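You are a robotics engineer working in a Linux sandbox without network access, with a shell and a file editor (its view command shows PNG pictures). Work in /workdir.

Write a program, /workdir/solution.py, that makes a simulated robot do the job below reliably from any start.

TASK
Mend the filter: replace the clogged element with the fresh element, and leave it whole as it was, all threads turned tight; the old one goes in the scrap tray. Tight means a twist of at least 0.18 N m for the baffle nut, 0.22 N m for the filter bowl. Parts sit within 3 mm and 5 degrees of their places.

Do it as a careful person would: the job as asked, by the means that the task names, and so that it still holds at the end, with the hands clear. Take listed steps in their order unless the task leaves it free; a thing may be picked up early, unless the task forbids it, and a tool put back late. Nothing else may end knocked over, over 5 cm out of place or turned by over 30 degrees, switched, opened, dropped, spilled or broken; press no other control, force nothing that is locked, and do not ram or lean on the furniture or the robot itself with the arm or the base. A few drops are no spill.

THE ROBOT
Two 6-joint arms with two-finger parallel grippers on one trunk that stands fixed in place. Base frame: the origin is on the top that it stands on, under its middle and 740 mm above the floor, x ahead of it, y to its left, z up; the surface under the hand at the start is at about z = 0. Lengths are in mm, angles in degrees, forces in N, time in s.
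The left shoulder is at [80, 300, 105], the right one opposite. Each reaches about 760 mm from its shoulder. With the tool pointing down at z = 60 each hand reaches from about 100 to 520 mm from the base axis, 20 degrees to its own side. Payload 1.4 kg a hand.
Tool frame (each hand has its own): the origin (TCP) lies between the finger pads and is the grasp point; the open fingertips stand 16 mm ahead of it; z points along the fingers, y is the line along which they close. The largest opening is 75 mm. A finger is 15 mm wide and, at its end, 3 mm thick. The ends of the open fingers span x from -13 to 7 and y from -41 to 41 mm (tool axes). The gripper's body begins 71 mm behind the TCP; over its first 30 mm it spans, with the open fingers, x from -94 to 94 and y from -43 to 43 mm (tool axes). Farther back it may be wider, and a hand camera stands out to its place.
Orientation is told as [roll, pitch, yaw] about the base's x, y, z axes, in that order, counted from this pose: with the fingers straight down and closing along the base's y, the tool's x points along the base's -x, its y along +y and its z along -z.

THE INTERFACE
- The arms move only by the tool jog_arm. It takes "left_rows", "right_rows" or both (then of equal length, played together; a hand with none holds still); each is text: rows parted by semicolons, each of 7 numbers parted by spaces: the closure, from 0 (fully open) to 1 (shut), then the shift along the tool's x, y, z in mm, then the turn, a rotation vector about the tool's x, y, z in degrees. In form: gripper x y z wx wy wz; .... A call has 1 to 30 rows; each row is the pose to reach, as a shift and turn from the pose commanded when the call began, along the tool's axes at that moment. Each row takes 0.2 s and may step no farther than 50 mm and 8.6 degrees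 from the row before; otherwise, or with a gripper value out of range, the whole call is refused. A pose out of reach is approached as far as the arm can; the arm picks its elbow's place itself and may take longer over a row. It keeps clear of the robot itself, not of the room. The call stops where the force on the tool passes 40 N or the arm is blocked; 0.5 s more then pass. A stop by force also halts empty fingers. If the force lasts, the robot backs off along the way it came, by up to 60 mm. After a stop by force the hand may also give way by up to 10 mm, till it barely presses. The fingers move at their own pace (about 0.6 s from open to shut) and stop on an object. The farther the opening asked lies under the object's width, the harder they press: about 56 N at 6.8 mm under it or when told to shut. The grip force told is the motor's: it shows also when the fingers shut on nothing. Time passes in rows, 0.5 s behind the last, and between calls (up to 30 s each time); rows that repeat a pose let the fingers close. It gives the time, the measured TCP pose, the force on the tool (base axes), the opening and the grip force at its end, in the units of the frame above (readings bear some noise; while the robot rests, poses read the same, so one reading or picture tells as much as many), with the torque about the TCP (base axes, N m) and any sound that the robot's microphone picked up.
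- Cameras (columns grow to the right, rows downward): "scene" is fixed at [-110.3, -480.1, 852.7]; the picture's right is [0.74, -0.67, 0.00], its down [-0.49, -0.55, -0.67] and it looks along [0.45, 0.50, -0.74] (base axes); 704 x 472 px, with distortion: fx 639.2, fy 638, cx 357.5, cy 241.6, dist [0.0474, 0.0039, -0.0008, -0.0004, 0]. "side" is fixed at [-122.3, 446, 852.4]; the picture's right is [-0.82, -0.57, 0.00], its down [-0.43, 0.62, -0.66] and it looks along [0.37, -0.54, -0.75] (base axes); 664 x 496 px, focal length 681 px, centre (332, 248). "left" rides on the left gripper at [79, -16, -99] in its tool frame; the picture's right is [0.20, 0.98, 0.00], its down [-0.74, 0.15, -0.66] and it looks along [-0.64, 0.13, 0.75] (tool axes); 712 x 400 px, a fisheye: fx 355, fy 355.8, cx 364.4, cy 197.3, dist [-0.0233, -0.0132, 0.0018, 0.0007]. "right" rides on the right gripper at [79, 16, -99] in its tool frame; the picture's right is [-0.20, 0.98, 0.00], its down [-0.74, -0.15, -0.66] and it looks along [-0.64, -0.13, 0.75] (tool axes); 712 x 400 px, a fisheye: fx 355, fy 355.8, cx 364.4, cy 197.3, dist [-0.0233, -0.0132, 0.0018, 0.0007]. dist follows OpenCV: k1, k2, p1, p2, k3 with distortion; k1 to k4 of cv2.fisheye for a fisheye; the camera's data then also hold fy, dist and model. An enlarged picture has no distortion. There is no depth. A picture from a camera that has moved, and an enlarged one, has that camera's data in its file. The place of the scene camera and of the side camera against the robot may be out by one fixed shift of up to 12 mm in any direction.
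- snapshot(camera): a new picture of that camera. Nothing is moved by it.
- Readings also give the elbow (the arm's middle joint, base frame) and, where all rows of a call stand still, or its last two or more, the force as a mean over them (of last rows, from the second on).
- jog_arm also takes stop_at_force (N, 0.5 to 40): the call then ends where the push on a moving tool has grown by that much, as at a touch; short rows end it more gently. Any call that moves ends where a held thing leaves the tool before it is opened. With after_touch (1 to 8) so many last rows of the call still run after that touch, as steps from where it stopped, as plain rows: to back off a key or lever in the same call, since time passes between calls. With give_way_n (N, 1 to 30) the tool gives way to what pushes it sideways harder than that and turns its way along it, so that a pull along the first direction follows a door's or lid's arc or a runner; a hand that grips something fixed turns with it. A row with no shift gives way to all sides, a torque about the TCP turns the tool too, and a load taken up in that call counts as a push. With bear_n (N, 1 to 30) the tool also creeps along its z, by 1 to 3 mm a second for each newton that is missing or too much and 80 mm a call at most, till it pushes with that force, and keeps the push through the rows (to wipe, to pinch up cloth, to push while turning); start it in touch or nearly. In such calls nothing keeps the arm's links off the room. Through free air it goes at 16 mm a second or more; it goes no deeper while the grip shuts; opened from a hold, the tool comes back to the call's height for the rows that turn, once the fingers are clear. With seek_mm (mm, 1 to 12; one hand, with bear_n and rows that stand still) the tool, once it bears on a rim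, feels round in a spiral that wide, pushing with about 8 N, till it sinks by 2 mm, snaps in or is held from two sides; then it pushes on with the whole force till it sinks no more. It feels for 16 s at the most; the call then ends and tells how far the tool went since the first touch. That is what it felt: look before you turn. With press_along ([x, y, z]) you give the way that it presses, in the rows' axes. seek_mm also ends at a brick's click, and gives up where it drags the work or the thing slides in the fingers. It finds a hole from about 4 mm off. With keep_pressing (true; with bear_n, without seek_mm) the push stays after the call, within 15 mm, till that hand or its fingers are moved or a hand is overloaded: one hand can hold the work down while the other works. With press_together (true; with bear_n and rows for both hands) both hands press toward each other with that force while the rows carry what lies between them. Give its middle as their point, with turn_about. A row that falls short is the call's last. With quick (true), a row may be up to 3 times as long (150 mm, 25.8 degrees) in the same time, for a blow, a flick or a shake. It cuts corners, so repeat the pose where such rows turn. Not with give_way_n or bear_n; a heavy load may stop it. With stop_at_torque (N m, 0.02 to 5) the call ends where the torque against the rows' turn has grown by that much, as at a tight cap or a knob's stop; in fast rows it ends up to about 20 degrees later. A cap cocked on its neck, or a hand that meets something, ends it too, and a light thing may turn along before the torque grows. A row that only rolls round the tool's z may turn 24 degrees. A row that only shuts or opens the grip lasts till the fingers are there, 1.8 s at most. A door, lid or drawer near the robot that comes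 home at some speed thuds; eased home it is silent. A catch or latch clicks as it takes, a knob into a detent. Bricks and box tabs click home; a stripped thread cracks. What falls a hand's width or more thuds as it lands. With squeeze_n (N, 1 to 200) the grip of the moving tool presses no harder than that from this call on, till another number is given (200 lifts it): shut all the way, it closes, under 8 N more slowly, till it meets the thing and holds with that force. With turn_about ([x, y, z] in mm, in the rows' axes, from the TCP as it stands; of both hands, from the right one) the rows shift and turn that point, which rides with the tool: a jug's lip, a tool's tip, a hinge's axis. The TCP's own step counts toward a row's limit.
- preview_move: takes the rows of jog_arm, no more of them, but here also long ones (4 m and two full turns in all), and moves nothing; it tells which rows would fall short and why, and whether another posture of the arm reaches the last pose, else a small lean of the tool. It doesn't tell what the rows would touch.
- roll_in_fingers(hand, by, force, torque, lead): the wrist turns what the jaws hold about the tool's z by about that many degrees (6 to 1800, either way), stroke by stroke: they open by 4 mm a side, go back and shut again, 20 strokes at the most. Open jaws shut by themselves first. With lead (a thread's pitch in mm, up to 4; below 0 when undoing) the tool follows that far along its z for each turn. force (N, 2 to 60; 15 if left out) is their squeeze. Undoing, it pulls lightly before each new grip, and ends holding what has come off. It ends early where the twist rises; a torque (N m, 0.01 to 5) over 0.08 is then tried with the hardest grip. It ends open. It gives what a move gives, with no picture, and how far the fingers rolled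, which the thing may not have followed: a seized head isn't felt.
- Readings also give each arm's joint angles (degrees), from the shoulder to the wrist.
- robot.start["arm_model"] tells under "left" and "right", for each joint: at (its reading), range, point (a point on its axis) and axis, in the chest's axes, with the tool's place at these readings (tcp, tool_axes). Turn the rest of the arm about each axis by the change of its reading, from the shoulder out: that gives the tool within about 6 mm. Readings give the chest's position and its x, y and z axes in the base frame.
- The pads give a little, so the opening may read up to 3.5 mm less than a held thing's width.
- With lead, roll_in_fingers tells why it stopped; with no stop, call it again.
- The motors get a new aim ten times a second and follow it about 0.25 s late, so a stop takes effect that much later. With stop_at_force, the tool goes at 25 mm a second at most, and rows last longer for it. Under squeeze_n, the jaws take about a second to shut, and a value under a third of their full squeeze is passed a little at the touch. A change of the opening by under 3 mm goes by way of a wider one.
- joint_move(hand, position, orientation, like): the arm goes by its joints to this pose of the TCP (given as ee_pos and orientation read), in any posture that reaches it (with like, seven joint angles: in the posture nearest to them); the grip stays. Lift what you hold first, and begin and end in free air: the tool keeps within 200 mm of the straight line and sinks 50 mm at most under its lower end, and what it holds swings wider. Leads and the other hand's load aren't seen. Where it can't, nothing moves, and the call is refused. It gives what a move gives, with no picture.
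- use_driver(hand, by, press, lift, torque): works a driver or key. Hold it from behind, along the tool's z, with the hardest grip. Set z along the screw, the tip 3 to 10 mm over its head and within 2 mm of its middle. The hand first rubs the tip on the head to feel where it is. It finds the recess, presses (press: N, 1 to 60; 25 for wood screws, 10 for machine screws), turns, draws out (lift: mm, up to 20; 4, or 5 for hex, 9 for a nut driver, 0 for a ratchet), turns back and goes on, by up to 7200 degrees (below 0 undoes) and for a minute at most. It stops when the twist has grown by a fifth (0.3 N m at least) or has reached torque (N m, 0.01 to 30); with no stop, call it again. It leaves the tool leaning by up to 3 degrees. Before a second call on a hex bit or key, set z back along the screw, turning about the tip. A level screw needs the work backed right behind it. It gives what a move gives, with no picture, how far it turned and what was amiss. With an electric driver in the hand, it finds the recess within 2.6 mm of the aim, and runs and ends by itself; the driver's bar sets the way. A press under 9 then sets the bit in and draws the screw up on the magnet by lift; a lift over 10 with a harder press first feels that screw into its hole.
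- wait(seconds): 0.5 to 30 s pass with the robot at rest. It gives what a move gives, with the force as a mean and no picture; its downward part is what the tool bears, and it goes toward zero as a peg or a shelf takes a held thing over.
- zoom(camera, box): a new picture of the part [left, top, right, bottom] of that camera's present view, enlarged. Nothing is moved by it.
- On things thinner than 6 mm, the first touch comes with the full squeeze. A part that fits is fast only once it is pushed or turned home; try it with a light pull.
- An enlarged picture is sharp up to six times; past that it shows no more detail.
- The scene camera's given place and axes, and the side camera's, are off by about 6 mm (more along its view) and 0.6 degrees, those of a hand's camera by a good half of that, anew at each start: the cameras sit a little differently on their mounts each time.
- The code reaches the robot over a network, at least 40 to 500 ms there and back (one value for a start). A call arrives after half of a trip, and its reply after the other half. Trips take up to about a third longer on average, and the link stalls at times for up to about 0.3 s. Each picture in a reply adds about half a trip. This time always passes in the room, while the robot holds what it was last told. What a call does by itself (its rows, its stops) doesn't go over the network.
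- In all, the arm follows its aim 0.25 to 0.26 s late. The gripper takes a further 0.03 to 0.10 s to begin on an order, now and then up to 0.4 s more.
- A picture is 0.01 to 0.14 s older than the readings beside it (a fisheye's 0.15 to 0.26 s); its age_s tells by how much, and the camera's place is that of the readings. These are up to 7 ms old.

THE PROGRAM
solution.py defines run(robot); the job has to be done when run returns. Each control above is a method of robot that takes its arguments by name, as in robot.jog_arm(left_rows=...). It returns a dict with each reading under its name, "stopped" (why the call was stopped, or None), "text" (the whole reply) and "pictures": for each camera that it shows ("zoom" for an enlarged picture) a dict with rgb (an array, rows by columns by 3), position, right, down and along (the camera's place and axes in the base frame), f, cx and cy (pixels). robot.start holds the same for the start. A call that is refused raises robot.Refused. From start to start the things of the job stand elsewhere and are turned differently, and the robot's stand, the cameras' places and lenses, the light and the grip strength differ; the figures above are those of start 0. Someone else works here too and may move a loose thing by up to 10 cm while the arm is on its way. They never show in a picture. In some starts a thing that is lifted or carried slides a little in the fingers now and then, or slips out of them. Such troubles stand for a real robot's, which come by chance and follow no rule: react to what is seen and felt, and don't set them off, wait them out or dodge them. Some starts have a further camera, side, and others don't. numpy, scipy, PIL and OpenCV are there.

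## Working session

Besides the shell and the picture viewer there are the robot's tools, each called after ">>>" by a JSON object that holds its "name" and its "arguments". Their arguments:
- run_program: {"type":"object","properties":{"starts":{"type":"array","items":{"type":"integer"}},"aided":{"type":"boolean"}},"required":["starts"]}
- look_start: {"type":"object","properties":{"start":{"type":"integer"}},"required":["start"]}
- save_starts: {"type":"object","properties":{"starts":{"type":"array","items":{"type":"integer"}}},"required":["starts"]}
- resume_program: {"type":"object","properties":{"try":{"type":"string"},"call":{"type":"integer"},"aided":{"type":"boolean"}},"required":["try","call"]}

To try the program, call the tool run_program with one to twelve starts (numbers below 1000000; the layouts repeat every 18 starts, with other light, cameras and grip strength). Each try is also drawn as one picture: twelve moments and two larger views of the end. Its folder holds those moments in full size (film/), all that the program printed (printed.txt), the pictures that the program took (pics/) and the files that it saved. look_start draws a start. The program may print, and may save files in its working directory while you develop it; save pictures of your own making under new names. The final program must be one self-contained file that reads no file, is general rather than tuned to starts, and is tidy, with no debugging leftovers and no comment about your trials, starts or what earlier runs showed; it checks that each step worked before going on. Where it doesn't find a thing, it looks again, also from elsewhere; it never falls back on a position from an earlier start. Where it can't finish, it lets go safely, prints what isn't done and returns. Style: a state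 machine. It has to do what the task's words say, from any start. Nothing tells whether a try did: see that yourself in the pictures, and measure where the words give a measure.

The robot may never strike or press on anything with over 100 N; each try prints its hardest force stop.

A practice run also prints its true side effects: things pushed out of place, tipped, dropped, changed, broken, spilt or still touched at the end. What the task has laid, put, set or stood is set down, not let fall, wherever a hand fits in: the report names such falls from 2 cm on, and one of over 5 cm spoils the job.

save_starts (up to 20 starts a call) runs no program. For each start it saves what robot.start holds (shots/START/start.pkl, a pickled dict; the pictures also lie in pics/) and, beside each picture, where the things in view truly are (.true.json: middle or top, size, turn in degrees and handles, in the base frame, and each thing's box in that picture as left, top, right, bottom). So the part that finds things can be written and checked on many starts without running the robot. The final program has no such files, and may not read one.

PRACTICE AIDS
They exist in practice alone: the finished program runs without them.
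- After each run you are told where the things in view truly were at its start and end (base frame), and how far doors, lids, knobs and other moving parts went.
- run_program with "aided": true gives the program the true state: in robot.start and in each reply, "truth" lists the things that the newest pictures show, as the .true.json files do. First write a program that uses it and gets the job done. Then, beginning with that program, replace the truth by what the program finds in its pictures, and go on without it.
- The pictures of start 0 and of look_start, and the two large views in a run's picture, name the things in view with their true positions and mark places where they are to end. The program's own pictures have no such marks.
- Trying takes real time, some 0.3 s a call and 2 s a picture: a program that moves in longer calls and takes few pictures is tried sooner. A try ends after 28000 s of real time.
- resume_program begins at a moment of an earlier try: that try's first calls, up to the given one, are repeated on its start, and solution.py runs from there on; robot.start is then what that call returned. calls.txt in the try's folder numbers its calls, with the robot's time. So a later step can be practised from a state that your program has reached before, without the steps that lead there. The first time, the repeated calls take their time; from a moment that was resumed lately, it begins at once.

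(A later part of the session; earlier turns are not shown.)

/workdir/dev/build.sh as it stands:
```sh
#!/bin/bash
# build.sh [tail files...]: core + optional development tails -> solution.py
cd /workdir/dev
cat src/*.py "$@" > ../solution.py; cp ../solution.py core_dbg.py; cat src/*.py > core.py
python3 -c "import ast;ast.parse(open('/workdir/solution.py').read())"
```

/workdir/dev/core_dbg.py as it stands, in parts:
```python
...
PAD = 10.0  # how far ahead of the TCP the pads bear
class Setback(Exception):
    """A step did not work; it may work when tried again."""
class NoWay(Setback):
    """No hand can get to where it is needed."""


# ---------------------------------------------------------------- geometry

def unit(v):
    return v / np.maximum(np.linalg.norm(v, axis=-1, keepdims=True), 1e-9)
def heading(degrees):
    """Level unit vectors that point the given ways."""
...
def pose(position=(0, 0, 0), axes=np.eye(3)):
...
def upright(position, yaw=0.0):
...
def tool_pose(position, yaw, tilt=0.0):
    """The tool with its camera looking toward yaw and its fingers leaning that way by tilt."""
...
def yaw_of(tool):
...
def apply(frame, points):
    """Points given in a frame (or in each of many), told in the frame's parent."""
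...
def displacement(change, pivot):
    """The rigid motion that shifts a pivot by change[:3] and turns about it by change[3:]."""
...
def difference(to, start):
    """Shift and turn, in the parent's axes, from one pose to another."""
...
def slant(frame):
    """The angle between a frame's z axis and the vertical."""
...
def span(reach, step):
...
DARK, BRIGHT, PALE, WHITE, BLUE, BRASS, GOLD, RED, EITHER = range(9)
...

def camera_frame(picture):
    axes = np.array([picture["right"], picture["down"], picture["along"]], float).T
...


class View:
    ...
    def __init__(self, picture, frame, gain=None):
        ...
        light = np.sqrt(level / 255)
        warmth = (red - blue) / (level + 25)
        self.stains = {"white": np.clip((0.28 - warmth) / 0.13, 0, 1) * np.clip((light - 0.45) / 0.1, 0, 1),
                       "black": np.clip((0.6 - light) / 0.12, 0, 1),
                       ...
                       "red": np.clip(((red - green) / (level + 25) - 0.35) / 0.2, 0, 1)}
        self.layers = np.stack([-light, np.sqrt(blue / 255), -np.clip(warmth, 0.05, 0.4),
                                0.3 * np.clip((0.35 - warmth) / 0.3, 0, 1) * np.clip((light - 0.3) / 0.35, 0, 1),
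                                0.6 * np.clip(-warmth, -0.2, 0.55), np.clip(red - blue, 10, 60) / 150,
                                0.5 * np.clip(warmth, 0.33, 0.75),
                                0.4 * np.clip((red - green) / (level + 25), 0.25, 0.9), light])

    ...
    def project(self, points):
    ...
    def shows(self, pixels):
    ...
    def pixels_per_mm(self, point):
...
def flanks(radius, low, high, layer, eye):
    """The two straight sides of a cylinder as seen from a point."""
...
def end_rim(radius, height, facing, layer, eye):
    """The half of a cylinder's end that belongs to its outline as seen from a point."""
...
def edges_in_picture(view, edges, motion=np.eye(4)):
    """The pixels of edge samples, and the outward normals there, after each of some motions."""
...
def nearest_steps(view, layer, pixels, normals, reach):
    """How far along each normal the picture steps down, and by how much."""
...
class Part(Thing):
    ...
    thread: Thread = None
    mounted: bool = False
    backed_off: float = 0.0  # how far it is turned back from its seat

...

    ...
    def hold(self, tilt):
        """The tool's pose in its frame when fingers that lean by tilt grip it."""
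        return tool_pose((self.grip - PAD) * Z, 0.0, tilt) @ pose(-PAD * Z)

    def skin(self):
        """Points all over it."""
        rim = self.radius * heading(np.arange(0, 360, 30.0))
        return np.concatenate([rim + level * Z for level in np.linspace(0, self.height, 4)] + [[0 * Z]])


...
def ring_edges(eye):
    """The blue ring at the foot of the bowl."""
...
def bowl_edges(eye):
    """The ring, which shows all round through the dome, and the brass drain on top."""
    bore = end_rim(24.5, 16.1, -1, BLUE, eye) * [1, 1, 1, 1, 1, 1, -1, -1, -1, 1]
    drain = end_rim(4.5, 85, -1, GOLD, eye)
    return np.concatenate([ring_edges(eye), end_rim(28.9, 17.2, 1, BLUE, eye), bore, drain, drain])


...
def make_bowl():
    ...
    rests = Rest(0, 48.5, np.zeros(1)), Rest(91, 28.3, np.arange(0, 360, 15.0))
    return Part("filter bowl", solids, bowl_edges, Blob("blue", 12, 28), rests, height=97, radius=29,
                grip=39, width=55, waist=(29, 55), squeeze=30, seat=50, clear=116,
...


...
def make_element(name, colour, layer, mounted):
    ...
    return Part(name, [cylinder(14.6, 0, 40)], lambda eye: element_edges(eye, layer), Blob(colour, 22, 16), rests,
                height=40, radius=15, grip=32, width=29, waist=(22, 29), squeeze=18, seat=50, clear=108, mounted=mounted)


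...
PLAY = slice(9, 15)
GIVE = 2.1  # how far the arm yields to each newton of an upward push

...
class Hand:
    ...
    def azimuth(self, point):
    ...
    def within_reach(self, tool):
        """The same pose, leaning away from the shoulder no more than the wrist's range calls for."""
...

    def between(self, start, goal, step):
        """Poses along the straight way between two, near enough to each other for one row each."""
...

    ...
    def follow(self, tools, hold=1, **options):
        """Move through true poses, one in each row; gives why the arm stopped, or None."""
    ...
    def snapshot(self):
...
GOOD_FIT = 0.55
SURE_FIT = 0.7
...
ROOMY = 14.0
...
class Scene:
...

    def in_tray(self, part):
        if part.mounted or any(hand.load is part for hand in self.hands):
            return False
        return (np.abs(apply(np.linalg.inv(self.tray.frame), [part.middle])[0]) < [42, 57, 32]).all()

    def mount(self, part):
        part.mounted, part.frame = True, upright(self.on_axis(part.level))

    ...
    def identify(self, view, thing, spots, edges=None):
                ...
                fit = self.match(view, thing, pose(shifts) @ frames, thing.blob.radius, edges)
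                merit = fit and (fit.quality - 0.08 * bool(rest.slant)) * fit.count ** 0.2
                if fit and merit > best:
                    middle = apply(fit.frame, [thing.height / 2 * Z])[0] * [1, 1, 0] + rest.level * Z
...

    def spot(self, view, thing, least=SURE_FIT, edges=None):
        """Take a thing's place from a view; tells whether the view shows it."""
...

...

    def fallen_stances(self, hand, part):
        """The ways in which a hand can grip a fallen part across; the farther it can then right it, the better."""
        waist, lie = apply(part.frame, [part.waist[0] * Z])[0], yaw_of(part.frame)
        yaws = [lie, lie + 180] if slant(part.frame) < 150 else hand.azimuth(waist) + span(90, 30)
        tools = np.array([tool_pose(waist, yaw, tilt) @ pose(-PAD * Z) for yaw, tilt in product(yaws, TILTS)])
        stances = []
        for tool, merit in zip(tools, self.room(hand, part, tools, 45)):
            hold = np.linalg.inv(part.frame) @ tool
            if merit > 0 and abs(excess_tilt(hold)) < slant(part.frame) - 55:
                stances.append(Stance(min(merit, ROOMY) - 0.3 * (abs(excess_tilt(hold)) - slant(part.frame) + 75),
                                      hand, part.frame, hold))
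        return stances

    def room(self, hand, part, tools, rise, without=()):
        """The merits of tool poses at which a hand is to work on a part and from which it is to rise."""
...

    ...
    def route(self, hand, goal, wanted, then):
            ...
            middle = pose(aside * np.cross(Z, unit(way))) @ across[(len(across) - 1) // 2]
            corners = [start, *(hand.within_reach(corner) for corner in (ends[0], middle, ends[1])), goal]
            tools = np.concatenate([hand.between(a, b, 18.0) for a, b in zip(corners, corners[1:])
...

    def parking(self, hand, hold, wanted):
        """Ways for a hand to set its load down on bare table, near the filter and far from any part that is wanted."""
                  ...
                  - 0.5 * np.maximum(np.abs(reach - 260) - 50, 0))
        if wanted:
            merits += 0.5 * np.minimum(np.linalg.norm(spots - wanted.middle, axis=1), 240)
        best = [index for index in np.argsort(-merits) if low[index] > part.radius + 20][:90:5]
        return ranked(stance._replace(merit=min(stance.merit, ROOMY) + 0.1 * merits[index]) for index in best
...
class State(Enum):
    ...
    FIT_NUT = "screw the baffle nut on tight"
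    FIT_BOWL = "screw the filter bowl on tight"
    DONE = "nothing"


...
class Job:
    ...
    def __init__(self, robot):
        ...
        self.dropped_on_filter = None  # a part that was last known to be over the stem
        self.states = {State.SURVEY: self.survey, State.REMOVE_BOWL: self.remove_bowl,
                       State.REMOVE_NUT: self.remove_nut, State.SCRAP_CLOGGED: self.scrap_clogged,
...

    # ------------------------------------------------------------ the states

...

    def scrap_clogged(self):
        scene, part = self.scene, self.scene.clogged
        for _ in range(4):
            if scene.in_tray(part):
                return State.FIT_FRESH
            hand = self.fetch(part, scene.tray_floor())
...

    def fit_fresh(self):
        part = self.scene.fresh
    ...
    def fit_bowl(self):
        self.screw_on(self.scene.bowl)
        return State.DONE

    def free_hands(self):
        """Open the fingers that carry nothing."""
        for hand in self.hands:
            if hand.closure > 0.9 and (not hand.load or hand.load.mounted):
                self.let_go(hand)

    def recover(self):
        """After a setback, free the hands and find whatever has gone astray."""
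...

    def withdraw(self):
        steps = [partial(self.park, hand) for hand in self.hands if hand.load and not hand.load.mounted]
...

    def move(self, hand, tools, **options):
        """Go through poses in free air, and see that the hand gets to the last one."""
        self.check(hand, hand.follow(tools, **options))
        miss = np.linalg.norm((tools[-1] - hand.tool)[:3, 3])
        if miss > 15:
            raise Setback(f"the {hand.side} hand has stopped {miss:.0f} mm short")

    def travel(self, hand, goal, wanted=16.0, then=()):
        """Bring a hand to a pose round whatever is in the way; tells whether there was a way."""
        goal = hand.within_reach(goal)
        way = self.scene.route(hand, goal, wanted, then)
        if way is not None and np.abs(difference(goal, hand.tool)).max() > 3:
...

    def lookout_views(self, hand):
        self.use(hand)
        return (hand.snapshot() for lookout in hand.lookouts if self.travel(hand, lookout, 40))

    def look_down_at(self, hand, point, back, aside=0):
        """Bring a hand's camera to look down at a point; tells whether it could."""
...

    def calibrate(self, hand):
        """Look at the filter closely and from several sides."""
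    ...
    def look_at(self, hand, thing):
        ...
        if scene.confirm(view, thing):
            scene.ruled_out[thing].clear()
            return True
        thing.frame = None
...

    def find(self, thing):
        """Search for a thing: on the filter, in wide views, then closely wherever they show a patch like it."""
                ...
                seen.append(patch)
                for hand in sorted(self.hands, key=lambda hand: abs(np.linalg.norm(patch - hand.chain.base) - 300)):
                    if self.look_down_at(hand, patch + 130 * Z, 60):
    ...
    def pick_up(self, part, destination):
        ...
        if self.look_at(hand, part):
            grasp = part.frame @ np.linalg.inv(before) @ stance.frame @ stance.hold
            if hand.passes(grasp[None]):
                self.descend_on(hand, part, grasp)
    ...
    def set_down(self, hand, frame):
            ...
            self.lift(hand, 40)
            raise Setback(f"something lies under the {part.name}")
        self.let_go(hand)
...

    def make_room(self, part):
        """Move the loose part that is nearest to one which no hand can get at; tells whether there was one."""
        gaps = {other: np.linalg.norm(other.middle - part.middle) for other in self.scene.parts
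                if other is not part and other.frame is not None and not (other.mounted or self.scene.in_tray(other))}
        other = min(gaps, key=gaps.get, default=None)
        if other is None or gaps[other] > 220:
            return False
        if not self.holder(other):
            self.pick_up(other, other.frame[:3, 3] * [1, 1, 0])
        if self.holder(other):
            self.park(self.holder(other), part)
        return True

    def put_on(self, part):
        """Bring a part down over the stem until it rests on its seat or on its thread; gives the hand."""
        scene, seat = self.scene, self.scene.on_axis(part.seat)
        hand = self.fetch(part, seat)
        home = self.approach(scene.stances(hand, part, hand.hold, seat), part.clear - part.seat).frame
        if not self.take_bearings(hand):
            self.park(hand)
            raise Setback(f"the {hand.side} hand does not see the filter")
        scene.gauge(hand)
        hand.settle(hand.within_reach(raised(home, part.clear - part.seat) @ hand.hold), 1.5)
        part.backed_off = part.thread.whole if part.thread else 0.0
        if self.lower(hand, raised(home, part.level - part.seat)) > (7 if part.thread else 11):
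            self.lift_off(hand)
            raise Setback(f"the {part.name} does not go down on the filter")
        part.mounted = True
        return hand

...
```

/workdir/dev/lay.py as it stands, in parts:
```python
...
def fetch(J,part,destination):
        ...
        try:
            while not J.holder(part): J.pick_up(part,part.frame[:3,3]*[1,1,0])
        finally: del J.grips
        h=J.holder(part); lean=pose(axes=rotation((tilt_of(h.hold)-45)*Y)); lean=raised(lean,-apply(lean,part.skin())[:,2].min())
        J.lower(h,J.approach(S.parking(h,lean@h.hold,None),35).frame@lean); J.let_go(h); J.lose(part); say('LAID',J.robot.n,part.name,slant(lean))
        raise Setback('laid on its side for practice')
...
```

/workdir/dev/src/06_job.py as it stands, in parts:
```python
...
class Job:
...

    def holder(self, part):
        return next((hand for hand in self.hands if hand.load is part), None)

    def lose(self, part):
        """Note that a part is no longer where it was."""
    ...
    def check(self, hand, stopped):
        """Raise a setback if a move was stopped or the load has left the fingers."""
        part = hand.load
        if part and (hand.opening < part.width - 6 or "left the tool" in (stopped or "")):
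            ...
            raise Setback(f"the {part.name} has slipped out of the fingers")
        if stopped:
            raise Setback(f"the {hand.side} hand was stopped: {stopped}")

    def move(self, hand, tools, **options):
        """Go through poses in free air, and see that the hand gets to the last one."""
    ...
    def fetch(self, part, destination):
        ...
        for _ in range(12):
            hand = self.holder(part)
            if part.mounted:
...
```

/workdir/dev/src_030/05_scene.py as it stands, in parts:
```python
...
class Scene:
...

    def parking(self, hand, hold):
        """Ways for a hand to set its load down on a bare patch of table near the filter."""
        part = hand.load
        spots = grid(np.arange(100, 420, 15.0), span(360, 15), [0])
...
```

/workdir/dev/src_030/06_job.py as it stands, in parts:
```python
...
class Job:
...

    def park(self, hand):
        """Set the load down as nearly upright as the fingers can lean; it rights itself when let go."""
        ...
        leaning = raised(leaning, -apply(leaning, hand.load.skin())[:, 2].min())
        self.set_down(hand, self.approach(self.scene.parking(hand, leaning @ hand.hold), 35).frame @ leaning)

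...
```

View /workdir/pics/a.png

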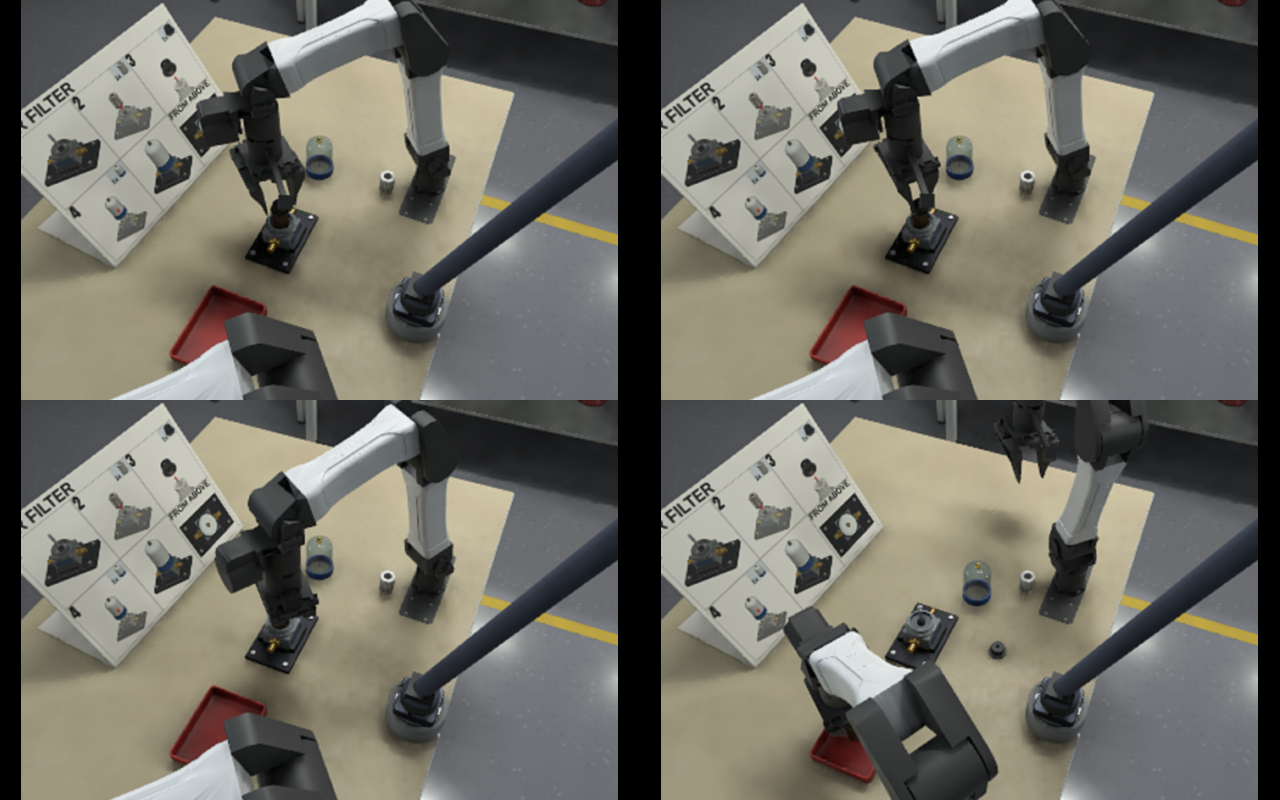

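```bash
cd /workdir/dev; cp -r src src_033; cat ed.py; cat > p1.py <<'E'
from ed import *
# --- geometry
sub('''    """No hand can get to where it is needed."""
''','''    """No hand can get to where it is needed."""


class Obstacle(Setback):
    """A hand has met something where nothing was thought to be."""
''')
# --- brown is not red
sub('''        warmth = (red - blue) / (level + 25)
''','''        warmth, redness = (red - blue) / (level + 25), (red - green) / (level + 25)
''')
cut('''        self.stains = {"white"''','''        self.layers = np.stack(''','''        self.stains = {"white": ramp(warmth, 0.28, 0.15) * ramp(light, 0.45, 0.55),
                       "black": ramp(light, 0.6, 0.48),
                       "brown": ramp(light, 0.68, 0.56) * ramp(warmth, 0.15, 0.3) * ramp(redness, 0.65, 0.5),
                       "blue": ramp(warmth, -0.1, -0.3),
                       "red": ramp(redness, 0.35, 0.55)}
''')
sub('''0.3 * np.clip((0.35 - warmth) / 0.3, 0, 1) * np.clip((light - 0.3) / 0.35, 0, 1),''','''0.3 * ramp(warmth, 0.35, 0.05) * ramp(light, 0.3, 0.65),''')
sub('''0.5 * np.clip(warmth, 0.33, 0.75),
                                0.4 * np.clip((red - green) / (level + 25), 0.25, 0.9), light])''','''0.5 * np.clip(warmth, 0.33, 0.75), 0.4 * np.clip(redness, 0.25, 0.9), light])''')
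sub('''def camera_frame(picture):''','''def ramp(values, none, full):
    return np.clip((values - none) / (full - none), 0, 1)


def camera_frame(picture):''')
E
python3 p1.py; grep -n "stains = " -A10 src/02*.py; cat > t36.py <<'E'
from rep import *
import glob
out=[]
for f in sorted(glob.glob('/workdir/runs/03[03]_start*/log.pkl')):
    run,s=f.split('/')[3].split('_start'); d=load(run,s); row=[]
    for x in d['shots']:
        if x['stack'][0]=='SCRAP_CLOGGED' and x['stack'][-1] in('look_at','gauge') and x['frames']['clogged element'] is not None:
            S,h,v=scene_at(x)
            rgb=cv2.GaussianBlur((x['pic']['rgb']*v.gain).astype(np.float32),(0,0),2); r,g,b=rgb.transpose(2,0,1); red=(r-g)/(rgb.mean(2)+25)
            def at(P):
                p=v.project(np.array(P)); p=p[v.shows(p)].astype(int); return np.median(red[p[:,1],p[:,0]]) if len(p) else np.nan
            c=S.clogged; e=unit((v.eye-c.middle)*[1,1,0])
            row=[at([c.middle+14*e+z*Z for z in(-12,-6,0)]), at([S.tray_floor()+[a,b,0] for a in(-35,35) for b in(-45,45)])]
    print(run,s,np.round(row,2)*100)
E
./build.sh >/dev/null; OMP_NUM_THREADS=1 python3 t36.py
```

```text
import glob
def sub(a,b,n=1):
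    fs=[f for f in glob.glob('/workdir/dev/src/*.py') if a in open(f).read()]
    assert len(fs)==1,(fs,a)
    s=open(fs[0]).read(); assert n!=1 or s.count(a)==1,('many',a); open(fs[0],'w').write(s.replace(a,b))
def cut(a,z,b):
    "replace from a up to (not including) z"
    fs=[f for f in glob.glob('/workdir/dev/src/*.py') if a in open(f).read()]
    assert len(fs)==1,(fs,a)
    s=open(fs[0]).read(); assert s.count(a)==1,('many',a); i=s.index(a); j=s.index(z,i+1) if z else len(s); open(fs[0],'w').write(s[:i]+b+s[j:])
36:        self.stains = {"white": ramp(warmth, 0.28, 0.15) * ramp(light, 0.45, 0.55),
37-                       "black": ramp(light, 0.6, 0.48),
38-                       "brown": ramp(light, 0.68, 0.56) * ramp(warmth, 0.15, 0.3) * ramp(redness, 0.65, 0.5),
39-                       "blue": ramp(warmth, -0.1, -0.3),
40-                       "red": ramp(redness, 0.35, 0.55)}
41-        self.layers = np.stack([-light, np.sqrt(blue / 255), -np.clip(warmth, 0.05, 0.4),
42-                                0.3 * ramp(warmth, 0.35, 0.05) * ramp(light, 0.3, 0.65),
43-                                0.6 * np.clip(-warmth, -0.2, 0.55), np.clip(red - blue, 10, 60) / 150,
44-                                0.5 * np.clip(warmth, 0.33, 0.75), 0.4 * np.clip(redness, 0.25, 0.9), light])
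45-
46-    @property
030 54 [32. 82.]
030 55 [33. 93.]
030 56 [37. 77.]
030 60 [35. 80.]
030 61 [ 28. 101.]
030 65 [36. 72.]
030 66 [31. 82.]
030 67 [85. 93.]
030 68 [30. 78.]
030 69 [47. 78.]
030 70 [43. 81.]
030 71 [32. 84.]
033 35 [48. 83.]
033 54 [32. 79.]
033 55 [33. 92.]
033 56 [36. 83.]
033 60 [25. nan]
033 65 [33. 70.]
033 66 [27. 81.]
033 67 [31. 74.]
033 68 [30. 76.]
033 69 [46. 78.]
033 71 [36. 83.]
```

```bash
cd /workdir/dev; cat > p2.py <<'E'
from ed import *
# --- things
sub('''    mounted: bool = False
''','''    reversible: bool = False  # its two ends are alike
    mounted: bool = False
''')
sub('''        """The tool's pose in its frame when fingers that lean by tilt grip it."""
        return tool_pose((self.grip - PAD) * Z, 0.0, tilt) @ pose(-PAD * Z)
''','''        """The tool's pose in its frame when fingers that lean by tilt grip it."""
        corner_dip = 0.12 * max(abs(tilt) - 14, 0)
        return tool_pose((self.grip - PAD + corner_dip) * Z, 0.0, tilt) @ pose(-PAD * Z)

    def end_for_end(self, frame, height):
        """A pose of it, turned over about a point on its axis."""
        return frame @ displacement([0, 0, 0, 180, 0, 0], height * Z)
''')
sub('''squeeze=18, seat=50, clear=108, mounted=mounted)''','''squeeze=18, seat=50, clear=108,
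                reversible=True, mounted=mounted)''')
# --- arms
sub('''    def between(self, start, goal, step):''','''    def at_ease(self, tool):
        """Nearly the same pose, where the arm has room to pass: not close to its shoulder, and within reach."""
        cramp = max(ELBOW_ROOM - np.linalg.norm((tool[:3, 3] - self.chain.base)[:2]), 0)
        return self.within_reach(pose(cramp * heading(self.azimuth(tool[:3, 3]))) @ tool)

    def between(self, start, goal, step):''')
sub('''GIVE = 2.1 ''','''ELBOW_ROOM = 180.0
GIVE = 2.1 ''')
sub('''            if stopped:
                return stopped
        return None
''','''            miss = difference(readings[first:first + 23][-1], self.reading)
            if not stopped and first + 23 < len(readings) and np.linalg.norm(miss / [15, 15, 15, 4, 4, 4]) > 1:
                stopped = "it has fallen short"
            if stopped:
                return stopped
        return None
''')
sub('''(hand.within_reach(corner) for corner in (ends[0], middle, ends[1]))''','''map(hand.at_ease, (ends[0], middle, ends[1]))''')
sub('''*map(hand.at_ease''','''*map(hand.at_ease''')
# --- scene
sub('''    def mount(self, part):''','''    def loose_parts(self):
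        """The parts that are known to rest on the table."""
        return [part for part in self.parts if part.frame is not None and not part.mounted
                and not self.holder(part) and not self.in_tray(part)]

    def mount(self, part):''')
sub('''        if part.mounted or any(hand.load is part for hand in self.hands):
            return False
''','''        if part.mounted or self.holder(part) or self.tray.frame is None:
            return False
''')
sub('''    def in_tray(self, part):''','''    def holder(self, part):
        return next((hand for hand in self.hands if hand.load is part), None)

    def in_tray(self, part):''')
sub('''    def holder(self, part):
        return next((hand for hand in self.hands if hand.load is part), None)

    def lose''','''    def lose''')
cut('''    def fallen_stances(self''','''    def room(self''','''    def fallen_stances(self, hand, part):
        """The ways in which a hand can grip a fallen part across; the farther it can then right it, the better."""
        stances = []
        for frame in [part.frame, part.end_for_end(part.frame, part.height / 2)][:1 + part.reversible]:
            waist, lie = apply(frame, [part.waist[0] * Z])[0], yaw_of(frame)
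            yaws = [lie, lie + 180] if slant(frame) < 150 else hand.azimuth(waist) + span(90, 30)
            tools = np.array([tool_pose(waist, yaw, tilt) @ pose(-PAD * Z) for yaw, tilt in product(yaws, TILTS)])
            stances += [Stance(min(merit, ROOMY) - 0.3 * abs(excess_tilt(hold)), hand, frame, hold)
                        for hold, merit in zip(np.linalg.inv(frame) @ tools, self.room(hand, part, tools, 45)) if merit > 0]
        return stances

''')
cut('''    def parking(self''','''        part = hand.load''','''    def parking(self, hand, hold):
        """Ways for a hand to set its load down on bare table, near the filter and far from the other parts."""
''')
sub('''        if wanted:
            merits += 0.5 * np.minimum(np.linalg.norm(spots - wanted.middle, axis=1), 240)
''','''        for other in self.loose_parts():
            merits -= 0.5 * np.maximum(220 - np.linalg.norm(spots - other.middle, axis=1), 0)
''')
E
python3 p2.py; sed -i 's/self\.holder(/self.scene.holder(/g' src/06_job.py; grep -n "holder\|wanted" src/06_job.py; grep -n "corners =" src/05*.py
```

```text
155:    def travel(self, hand, goal, wanted=16.0, then=()):
158:        way = self.scene.route(hand, goal, wanted, then)
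163:    def rest(self, hand, wanted=30.0):
164:        if np.abs(difference(hand.rest, hand.tool)).max() < 30 or self.travel(hand, hand.rest, wanted):
166:        if not any(self.travel(hand, lookout, wanted) for lookout in hand.lookouts) or not self.travel(hand, hand.rest):
357:            hand = self.scene.holder(part)
411:    def park(self, hand, wanted=None):
415:        stances = self.scene.parking(hand, leaning @ hand.hold, wanted)
425:        if not self.scene.holder(other):
427:        if self.scene.holder(other):
428:            self.park(self.scene.holder(other), part)
482:        hand = self.unscrew(part) if part.mounted else self.scene.holder(part)
527:        """Turn a seated part on in small steps; tells whether the twist has risen to what is wanted."""
314:            corners = [start, *map(hand.at_ease, (ends[0], middle, ends[1])), goal]
```

```bash
cd /workdir/dev; ./build.sh >/dev/null; export OMP_NUM_THREADS=1; cat > t37.py <<'E'
from rep import *
import glob
def dome(eye,r,layer): return flanks(r,22,62,layer,eye)
res={}
for f in sorted(glob.glob('/workdir/runs/03[03]_start*/log.pkl'))[::2]:
    run,s=f.split('/')[3].split('_start'); d=load(run,s); n=0
    for x in d['shots']:
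        if 'BOWL' in x['stack'][0] and x['stack'][-1] in('look_at','gauge') and x['frames']['filter bowl'] is not None and n<5:
            S,h,v=scene_at(x); b=S.bowl; n+=1
            fit=S.match(v,b,[b.frame],8)
            if not fit: continue
            for r in (26,27,28):
              for layer in (PALE,EITHER,BLUE):
                e=S.edges_seen(v,b,lambda eye:dome(eye,r,layer))(fit.frame); e=e[v.shows(v.project(e[:,:3]))]
                if len(e)<3: continue
                px,nm=edges_in_picture(v,e); sc=v.pixels_per_mm(e[:,:3].mean(0)); off,st=nearest_steps(v,e[:,9].astype(int),px,nm,max(2,.8*sc))
                res.setdefault((x['stack'][-1],r,layer),[]).append((len(e),((abs(off)<max(1,.55*sc))&(st>.02*min(1,3/sc))).mean(),np.median(off/sc)))
for k,a in sorted(res.items()): a=np.array(a); print(k,len(a),'n %.0f met %.2f (10%% %.2f) off %.2f'%(a[:,0].mean(),a[:,1].mean(),np.percentile(a[:,1],10),np.median(a[:,2])))
E
python3 t37.py
```

```text
('gauge', 26, 2) 34 n 32 met 0.09 (10% 0.04) off -0.45
('gauge', 26, 4) 34 n 32 met 0.14 (10% 0.06) off -0.11
('gauge', 26, 8) 34 n 32 met 0.42 (10% 0.31) off -0.36
('gauge', 27, 2) 34 n 32 met 0.22 (10% 0.09) off 0.76
('gauge', 27, 4) 34 n 32 met 0.18 (10% 0.09) off 0.74
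('gauge', 27, 8) 34 n 32 met 0.31 (10% 0.07) off 0.60
('gauge', 28, 2) 34 n 31 met 0.76 (10% 0.60) off -0.13
('gauge', 28, 4) 34 n 31 met 0.61 (10% 0.38) off -0.20
('gauge', 28, 8) 34 n 31 met 0.83 (10% 0.53) off -0.40
('look_at', 26, 2) 22 n 32 met 0.10 (10% 0.06) off -0.93
('look_at', 26, 4) 22 n 32 met 0.16 (10% 0.09) off -0.13
('look_at', 26, 8) 22 n 32 met 0.31 (10% 0.22) off -0.37
('look_at', 27, 2) 22 n 32 met 0.20 (10% 0.09) off 0.63
('look_at', 27, 4) 22 n 32 met 0.33 (10% 0.25) off 0.30
('look_at', 27, 8) 22 n 32 met 0.24 (10% 0.16) off 0.60
('look_at', 28, 2) 22 n 32 met 0.58 (10% 0.47) off -0.34
('look_at', 28, 4) 22 n 32 met 0.25 (10% 0.16) off -0.74
('look_at', 28, 8) 22 n 32 met 0.61 (10% 0.41) off -0.46
```

```bash
cd /workdir/dev; cat > p3.py <<'E'
from ed import *
sub('''    """The ring, which shows all round through the dome, and the brass drain on top."""''','''    """The ring, which shows all round through the dome, the dome's sides and the brass drain on top."""''')
sub('''    return np.concatenate([ring_edges(eye), end_rim(28.9, 17.2, 1, BLUE, eye), bore, drain, drain])''','''    return np.concatenate([ring_edges(eye), end_rim(28.9, 17.2, 1, BLUE, eye), bore,
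                           flanks(27.8, 30, 62, PALE, eye), drain, drain])''')
sub('''                merit = fit and (fit.quality - 0.08 * bool(rest.slant)) * fit.count ** 0.2
''','''                merit = fit and (fit.quality - 0.08 * bool(rest.slant)) * fit.count ** 0.3
''')
sub('''    def spot(self, view, thing, least=SURE_FIT, edges=None):''','''    def spot(self, view, thing, least=SURE_FIT, edges=None):''')
E
python3 p3.py; ./build.sh >/dev/null; export OMP_NUM_THREADS=1; python3 t31.py 33 67 '[451,470]' bowl | cut -c1-250 | grep -v blobs; python3 t31.py 33 60 '[237]' clogged | cut -c1-250| grep -v blobs; grep -n "spot bowl" ../runs/03[03]_start*/log.txt | cut -c1-140
cat > t38.py <<'E'
from rep import *
import glob
new=bowl_edges
def old(eye): e=new(eye); return e[e[:,9]!=PALE]
R=[]
for f in sorted(glob.glob('/workdir/runs/03[03]_start*/log.pkl'))[1::2]:
    run,s=f.split('/')[3].split('_start'); d=load(run,s); n=0
    for x in d['shots']:
        if 'BOWL' in x['stack'][0] and x['stack'][-1] in('look_at','gauge') and x['frames']['filter bowl'] is not None and n<8:
            n+=1; o=[]
            for e in (old,new):
                S,h,v=scene_at(x); S.bowl.edges=e; del fits[:]
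                ok=S.gauge(h) if x['stack'][-1]=='gauge' else S.confirm(v,S.bowl)
                o.append((ok,fits[0][0].quality,S.bowl.middle))
            R.append([x['stack'][-1]=='gauge',o[0][0],o[1][0],o[0][1],o[1][1],np.linalg.norm(o[0][2]-o[1][2])])
R=np.array(R,float); np.set_printoptions(precision=2)
for g in(0,1): r=R[R[:,0]==g]; print(g,len(r),r.mean(0),r.min(0),r.max(0))
E
python3 t38.py
```

```text
451 true [134.0, -132.0, 29.0] gain [98. 93. 88.] filter [ 285.2 -114.3    0. ] leaflet [ 631.3 -201.5    0. ] 2.0 [626.0, -180.0, 133.0]
  patches [[97.0, -51.0]]
  -> 0.7702702702702703 (array([ 136.5, -131.6,   28.3]), np.float64(91.0))
  fits [([138.0, -133.0, 26.0], 93, np.float64(0.75), 112), ([138.0, -133.0, 26.0], 93, np.float64(0.74), 110), ([137.0, -132.0, 26.0], 91, np.float64(0.77), 114)]
470 true [134.0, -132.0, 29.0] gain [98. 87. 78.] filter [ 285.2 -114.3    0. ] leaflet [ 631.3 -201.5    0. ] 2.0 [626.0, -180.0, 133.0]
  patches [[97.0, -192.0], [118.0, -96.0]]
  -> 0.7894736842105263 (array([ 137.9, -129.2,   28.3]), np.float64(91.0))
  fits [([138.0, -129.0, 30.0], 92, np.float64(0.79), 120), ([138.0, -129.0, 30.0], 92, np.float64(0.79), 120), ([138.0, -129.0, 30.0], 92, np.float64(0.79), 120)]
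237 true [145.0, -94.0, 15.0] gain [111. 116. 117.] filter [273.3  -8.8   0. ] leaflet [582.   0.   0.] 10.0 [583.0, -7.0, 133.0]
  patches [[142.0, -120.0], [319.0, -132.0], [226.0, -105.0], [238.0, 90.0], [214.0, 126.0], [214.0, 165.0]]
  -> 0.7821782178217822 (array([ 138.6, -100.8,   15. ]), np.float64(89.99999999999999))
  fits [([257.0, 79.0, 22.0], 1, np.float64(0.55), 17), ([257.0, 79.0, 22.0], 1, np.float64(0.55), 17), ([257.0, 79.0, 22.0], 1, np.float64(0.55), 17), ([139.0, -101.0, 12.0], 92, np.float64(0.78), 79), ([139.0, -101.0, 12.0], 92, np.float64(0.78), 7
../runs/030_start55/log.txt:51:111 227s spot bowl True q0.83 n106 me [ 100.6 -134.    28.3] t91 true [  99. -131.   29.] t92
../runs/030_start67/log.txt:190:403 772s spot bowl True q0.97 n112 me [  13.5 -134.9   48.5] t0 true [  21. -130.   49.] t0
../runs/033_start54/log.txt:196:386 820s spot bowl True q0.95 n106 me [   6.1 -238.3   28.3] t91 true [   5. -234.   29.] t92
../runs/033_start67/log.txt:220:448 878s spot bowl False me None true [-146.  -22.   29.] t92
../runs/033_start67/log.txt:221:451 881s spot bowl True q0.81 n104 me [-189.2   49.7   28.3] t91 true [-146.  -22.   29.] t92
../runs/033_start67/log.txt:226:454 887s spot bowl False me None true [-146.  -22.   29.] t92
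../runs/033_start67/log.txt:227:457 890s spot bowl False me None true [-146.  -22.   29.] t92
../runs/033_start67/log.txt:228:460 894s spot bowl False me None true [-146.  -22.   29.] t92
../runs/033_start67/log.txt:229:467 904s spot bowl False me None true [-146.  -22.   29.] t92
../runs/033_start67/log.txt:230:470 908s spot bowl True q0.86 n108 me [-188.2   53.1   28.3] t91 true [-146.  -22.   29.] t92
../runs/033_start67/log.txt:235:475 924s spot bowl False me None true [-146.  -22.   29.] t92
../runs/033_start67/log.txt:236:478 927s spot bowl False me None true [-146.  -22.   29.] t92
../runs/033_start67/log.txt:237:481 930s spot bowl False me None true [-146.  -22.   29.] t92
../runs/033_start67/log.txt:238:488 940s spot bowl False me None true [-146.  -22.   29.] t92
../runs/033_start67/log.txt:239:491 944s spot bowl True q0.86 n108 me [-188.4   54.    28.3] t91 true [-146.  -22.   29.] t92
../runs/033_start67/log.txt:244:496 960s spot bowl False me None true [-146.  -22.   29.] t92
../runs/033_start67/log.txt:245:499 964s spot bowl False me None true [-146.  -22.   29.] t92
../runs/033_start67/log.txt:246:502 967s spot bowl False me None true [-146.  -22.   29.] t92
../runs/033_start67/log.txt:247:511 979s spot bowl False me None true [-146.  -22.   29.] t92
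../runs/033_start67/log.txt:248:514 983s spot bowl True q0.85 n107 me [-188.4   53.8   28.3] t91 true [-146.  -22.   29.] t92
../runs/033_start67/log.txt:253:519 1000s spot bowl False me None true [-146.  -22.   29.] t92
../runs/033_start67/log.txt:254:522 1004s spot bowl False me None true [-146.  -22.   29.] t92
../runs/033_start67/log.txt:255:525 1007s spot bowl False me None true [-146.  -22.   29.] t92
../runs/033_start67/log.txt:256:534 1020s spot bowl False me None true [-146.  -22.   29.] t92
../runs/033_start67/log.txt:257:537 1023s spot bowl True q0.86 n107 me [-188.3   52.9   28.3] t91 true [-146.  -22.   29.] t92
0 20 [0.   0.95 0.95 0.91 0.88 0.28] [0.   0.   0.   0.07 0.09 0.  ] [0.   1.   1.   0.99 0.99 0.46]
1 37 [1.   1.   0.97 0.94 0.9  0.14] [1.   1.   0.   0.59 0.46 0.01] [1.   1.   1.   1.   0.99 0.62]
```

```bash
cd /workdir/dev; cat > p4.py <<'E'
from ed import *
sub('''    FIT_BOWL = "screw the filter bowl on tight"
''','''    FIT_BOWL = "screw the filter bowl on tight"
    CHECK_TRAY = "see that the clogged element is still in the scrap tray"
''')
cut('''        self.states = {State.SURVEY''','''    # ------------------------------------------------------------ the states''','''        self.made_room = set()         # pairs of parts of which one was moved out of the other's way
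        self.states = {State.SURVEY: self.survey, State.REMOVE_BOWL: self.remove_bowl,
                       State.REMOVE_NUT: self.remove_nut, State.SCRAP_CLOGGED: self.scrap_clogged,
                       State.FIT_FRESH: self.fit_fresh, State.FIT_NUT: self.fit_nut,
                       State.FIT_BOWL: self.fit_bowl, State.CHECK_TRAY: self.check_tray}

    def run(self):
        state, setbacks, last_setback = State.SURVEY, Counter(), None
        while state is not State.DONE and setbacks[state] < ATTEMPTS:
            try:
                if last_setback and state is not State.SURVEY:
                    self.recover(last_setback)
                state, last_setback = self.states[state](), None
            except (Setback, self.robot.Refused) as setback:
                last_setback = setback
                setbacks[state] += 1
                self.failures[self.last_grip] += 1
                print(f"Setback in '{state.value}': {setback}")
        self.withdraw()
        left = [s.value for s in list(State)[list(State).index(state):-1]]
        print("Not done: " + "; ".join(left) if left else "The filter is mended.")

''')
cut('''    def scrap_clogged(self):''','''    def fit_fresh(self):''','''    def scrap_clogged(self):
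        self.scrap(self.scene.clogged)
        return State.FIT_FRESH

''')
sub('''        self.screw_on(self.scene.bowl)
        return State.DONE
''','''        self.screw_on(self.scene.bowl)
        return State.CHECK_TRAY

    def check_tray(self):
        self.scrap(self.scene.clogged)
        return State.DONE
''')
cut('''    def recover(self):''','''    def withdraw(self):''','''    def recover(self, setback):
        """After a setback, free the hands and find whatever has gone astray."""
        self.free_hands()
        if isinstance(setback, Obstacle):
            self.review()
        for thing in (self.scene.tray, *self.scene.parts):
            if thing.frame is None:
                self.find(thing)

''')
cut('''    def move(self, hand, tools, **options):''','''    def travel(self''','''    def move(self, hand, tools, **options):
        """Go through poses in free air; a hand that does not get to the last one backs off the way it came."""
        way = np.array([hand.tool, *tools])
        stopped = hand.follow(tools, **options)
        self.check(hand, stopped if "left the tool" in (stopped or "") else None)
        gaps = np.linalg.norm((way - hand.tool)[:, :3, 3], axis=1)
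        if stopped or gaps[-1] > 15:
            hand.go(way[np.argmax(gaps < max(gaps.min() + 1, 60))], 10)
            raise Obstacle(f"the {hand.side} hand has stopped {gaps[-1]:.0f} mm short")

''')
cut('''    def lookout_views(self, hand):''','''    def look_down_at(self''','''    def lookout_views(self, hand):
        self.use(hand)
        return (hand.snapshot() for lookout in hand.lookouts if self.travel(hand, lookout, 40))

''')
sub('''    def calibrate(self, hand):''','''    def hover_over(self, point):
        """Bring the handier camera over a point on the table; gives that hand, or None."""
        hands = sorted(self.hands, key=lambda hand: abs(np.linalg.norm(point - hand.chain.base) - 300))
        return next((hand for hand in hands if self.look_down_at(hand, point * [1, 1, 0] + 130 * Z, 60)), None)

    def calibrate(self, hand):''')
sub('''    def find(self, thing):''','''    def review(self):
        """See where the loose parts are now."""
        unseen, views = self.scene.loose_parts(), self.wide_views()
        while unseen and (view := next(views, None)):
            unseen = [part for part in unseen if not self.scene.spot(view, part)]

    def find(self, thing):''')
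cut('''                for hand in sorted(self.hands, key=lambda hand: abs(np.linalg.norm(patch''','''        scene.ruled_out[thing].clear()
        raise''','''                hand = self.hover_over(patch)
                if hand and scene.spot(self.close_view(hand, patch + 20 * Z, 80), thing, GOOD_FIT + 0.05):
                    return
''')
sub('''            grasp = part.frame @ np.linalg.inv(before) @ stance.frame @ stance.hold
''','''            part.frame = part.frame @ np.linalg.inv(before) @ stance.frame
            grasp = part.frame @ stance.hold
''')
sub('''            raise Setback(f"something lies under the {part.name}")''','''            raise Obstacle(f"something lies under the {part.name}")''')
sub('''    def park(self, hand, wanted=None):''','''    def park(self, hand):''')
sub('''leaning @ hand.hold, wanted)''','''leaning @ hand.hold)''')
cut('''    def make_room(self, part):''','''    def put_on(self''','''    def make_room(self, part):
        """Move a near neighbour away from a part that no hand can get at; tells whether there was one."""
        gaps = {other: np.linalg.norm(other.middle - part.middle) for other in self.scene.loose_parts()
                if other is not part and (other, part) not in self.made_room}
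        other = min(gaps, key=gaps.get, default=None)
        if other is None or gaps[other] > 200:
            return False
        self.pick_up(other, other.frame[:3, 3] * [1, 1, 0])
        if hand := self.scene.holder(other):
            self.made_room.add((other, part))
            self.park(hand)
        return True

    def scrap(self, part):
        """Put a part in the scrap tray, unless a close look shows that it is there."""
        scene = self.scene
        for _ in range(5):
            if scene.in_tray(part):
                hand = self.hover_over(part.middle)
                if hand and self.look_at(hand, scene.tray) and self.look_at(hand, part) and scene.in_tray(part):
                    return
            else:
                hand = self.fetch(part, scene.tray_floor())
                stance = self.approach(scene.stances(hand, part, hand.hold, scene.tray_floor()), 60)
                if self.look_at(hand, scene.tray):
                    self.set_down(hand, upright(scene.tray_floor(), yaw_of(stance.frame)))
        raise Setback(f"the {part.name} is not in the scrap tray")

''')
sub('''    def end_for_end(self, frame, height):
        """A pose of it, turned over about a point on its axis."""
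        return frame @ displacement([0, 0, 0, 180, 0, 0], height * Z)
''','''    def alike_frames(self):
        """The frames that describe its pose equally well."""
        end_for_end = displacement([0, 0, 0, 180, 0, 0], self.height / 2 * Z)
        return [self.frame, self.frame @ end_for_end] if self.reversible else [self.frame]
''')
sub('''[part.frame, part.end_for_end(part.frame, part.height / 2)][:1 + part.reversible]''','''part.alike_frames()''')
E
python3 p4.py; sed -i 's/while not J.holder(part)/while not S.holder(part)/; s/h=J.holder(part)/h=S.holder(part)/; s/lean@h.hold,None)/lean@h.hold)/' lay.py; ./build.sh; export OMP_NUM_THREADS=1; python3 --version; (python3 mock.py '[17,11,2,7,16,0,1,3,4]' > m1.txt 2>&1 &  python3 mock.py '[5,6,8,9,10,12,13,14,15]' > m2.txt 2>&1; wait); cat m1.txt m2.txt | grep -v mended | cut -c1-330
```

```text
Python 3.13.15
17 bow:r0/-88 m12 | @355,-240 | nut:r0/-88 m11 | @145,-30 | clo:l14/0 m9 | @290,160 | fre:r-25/-30 m6 | nut:r0/0 m11 | bow:r0/0 m12 calls 259 pv 67 t 636 cpu 26 [(14, 'FIT_BOWL', 'r'), (14, 'FIT_FRESH', 'r'), (14, 'FIT_NUT', 'r')] park []
11 bow:r0/-88 m12 | @295,-225 | nut:r0/-88 m12 | @295,-45 | clo:l7/0 m10 | @190,160 | fre:r0/-40 m12 | nut:r0/20 m11 | bow:r0/-10 m12 calls 265 pv 57 t 652 cpu 29 [(12, 'FIT_NUT', 'r'), (13, 'FIT_FRESH', 'r'), (14, 'FIT_BOWL', 'r')] park []
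2 bow:r0/-88 m12 | @235,-195 | nut:r0/-88 m12 | @355,-360 | clo:l7/0 m10 | @190,210 | fre:r35/40 m9 | nut:r0/0 m11 | bow:r0/0 m12 calls 264 pv 71 t 664 cpu 39 [(-24, 'SURVEY', 'l'), (14, 'FIT_BOWL', 'r'), (14, 'FIT_FRESH', 'r')] park []
7 bow:r0/-88 m12 | @130,-90 | nut:r0/-88 m12 | @280,-300 | clo:r14/0 m8 | @290,110 | fre:r7/10 m11 | nut:r0/0 m12 | bow:r0/0 m12 calls 259 pv 57 t 641 cpu 27 [(14, 'FIT_BOWL', 'r'), (14, 'FIT_FRESH', 'r'), (14, 'FIT_NUT', 'r')] park []
16 bow:r0/-88 m12 | @130,-90 | nut:r0/-88 m12 | @280,-300 | clo:r14/0 m8 | @290,110 | fre:r7/10 m11 | nut:r0/0 m12 | bow:r0/0 m12 calls 259 pv 57 t 643 cpu 26 [(14, 'FIT_BOWL', 'r'), (14, 'FIT_FRESH', 'r'), (14, 'FIT_NUT', 'r')] park []
0 bow:r0/-88 m12 | @280,-240 | nut:r0/-88 m11 | @130,-90 | clo:l14/0 m9 | @290,160 | fre:r7/40 m10 | nut:r0/0 m11 | bow:r0/0 m12 calls 260 pv 57 t 639 cpu 26 [(14, 'FIT_BOWL', 'r'), (14, 'FIT_FRESH', 'r'), (14, 'FIT_NUT', 'r')] park []
1 bow:r0/-88 m12 | @130,-90 | nut:r0/-88 m12 | @265,-360 | clo:r14/0 m8 | @290,110 | fre:r7/0 m11 | nut:r0/0 m12 | bow:r0/0 m12 calls 259 pv 57 t 645 cpu 27 [(14, 'FIT_BOWL', 'r'), (14, 'FIT_FRESH', 'r'), (14, 'FIT_NUT', 'r')] park []
3 bow:l14/-88 m10 | @130,90 | nut:r7/-88 m11 | @370,-285 | clo:l7/0 m10 | @290,210 | fre:r7/-10 m11 | nut:r7/0 m10 | bow:l14/10 m10 calls 265 pv 61 t 646 cpu 31 [(14, 'FIT_BOWL', 'l'), (14, 'FIT_FRESH', 'r'), (14, 'FIT_NUT', 'r')] park []
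4 bow:r0/-88 m12 | @100,-90 | nut:r0/-88 m12 | @265,-360 | clo:r7/0 m9 | @240,110 | fre:r0/-80 m11 | nut:r0/0 m12 | bow:r0/-30 m12 calls 258 pv 59 t 641 cpu 30 [(14, 'FIT_BOWL', 'r'), (14, 'FIT_FRESH', 'r'), (14, 'FIT_NUT', 'r')] park []
5 bow:l14/-88 m10 | @130,90 | nut:r7/-88 m11 | @355,-210 | clo:l7/0 m10 | @290,210 | fre:r7/0 m11 | nut:r7/0 m10 | bow:l14/-10 m10 calls 264 pv 58 t 643 cpu 27 [(13, 'FIT_NUT', 'r'), (14, 'FIT_BOWL', 'l'), (14, 'FIT_FRESH', 'r')] park []
6 bow:l14/-88 m10 | @130,90 | nut:r7/-88 m11 | @130,-90 | clo:l7/0 m10 | @290,210 | fre:r7/-10 m11 | nut:r7/0 m10 | bow:l14/10 m10 calls 265 pv 58 t 640 cpu 27 [(14, 'FIT_BOWL', 'l'), (14, 'FIT_FRESH', 'r'), (14, 'FIT_NUT', 'r')] park []
8 bow:l14/-88 m10 | @130,90 | nut:r7/-88 m11 | @370,-285 | clo:l7/0 m10 | @290,210 | fre:r7/0 m11 | nut:r7/0 m10 | bow:l14/10 m10 calls 265 pv 58 t 643 cpu 25 [(14, 'FIT_BOWL', 'l'), (14, 'FIT_FRESH', 'r'), (14, 'FIT_NUT', 'r')] park []
9 bow:l14/-88 m10 | @130,90 | nut:r7/-88 m11 | @355,-330 | clo:l7/0 m10 | @290,210 | fre:r7/0 m11 | nut:r7/0 m10 | bow:l14/10 m10 calls 266 pv 59 t 648 cpu 27 [(14, 'FIT_BOWL', 'l'), (14, 'FIT_FRESH', 'r'), (14, 'FIT_NUT', 'r')] park []
10 bow:r0/-88 m11 | @340,-270 | nut:r0/-88 m11 | @115,60 | clo:l7/0 m10 | @240,210 | fre:r7/0 m11 | nut:l0/0 m11 | bow:r0/-50 m12 calls 269 pv 62 t 669 cpu 37 [(14, 'FIT_BOWL', 'r'), (14, 'FIT_FRESH', 'r'), (14, 'FIT_NUT', 'l')] park []
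12 bow:l0/-88 m12 | @100,90 | nut:l0/-88 m12 | @415,225 | clo:l0/0 m11 | @240,260 | fre:r7/0 m11 | nut:l0/0 m11 | bow:l0/60 m12 calls 261 pv 65 t 649 cpu 37 [(14, 'FIT_BOWL', 'l'), (14, 'FIT_FRESH', 'r'), (14, 'FIT_NUT', 'l')] park []
13 bow:r0/-88 m12 | @280,-300 | nut:r0/-88 m12 | @415,-135 | clo:r14/0 m8 | @290,110 | fre:r7/0 m11 | nut:r0/0 m11 | bow:r0/0 m12 calls 260 pv 57 t 643 cpu 27 [(14, 'FIT_BOWL', 'r'), (14, 'FIT_FRESH', 'r'), (14, 'FIT_NUT', 'r')] park []
14 bow:r0/-88 m12 | @130,-90 | nut:r0/-88 m11 | @295,-240 | clo:l14/0 m9 | @290,160 | fre:r7/-20 m10 | nut:r0/0 m11 | bow:r0/0 m12 calls 259 pv 57 t 634 cpu 27 [(14, 'FIT_BOWL', 'r'), (14, 'FIT_FRESH', 'r'), (14, 'FIT_NUT', 'r')] park []
15 bow:r0/-88 m12 | @115,0 | nut:r0/-88 m12 | @310,-360 | clo:l7/0 m9 | @240,160 | fre:r7/-10 m12 | nut:r0/0 m11 | bow:r0/-30 m11 calls 261 pv 59 t 644 cpu 29 [(14, 'FIT_BOWL', 'r'), (14, 'FIT_FRESH', 'r'), (14, 'FIT_NUT', 'r')] park []
```

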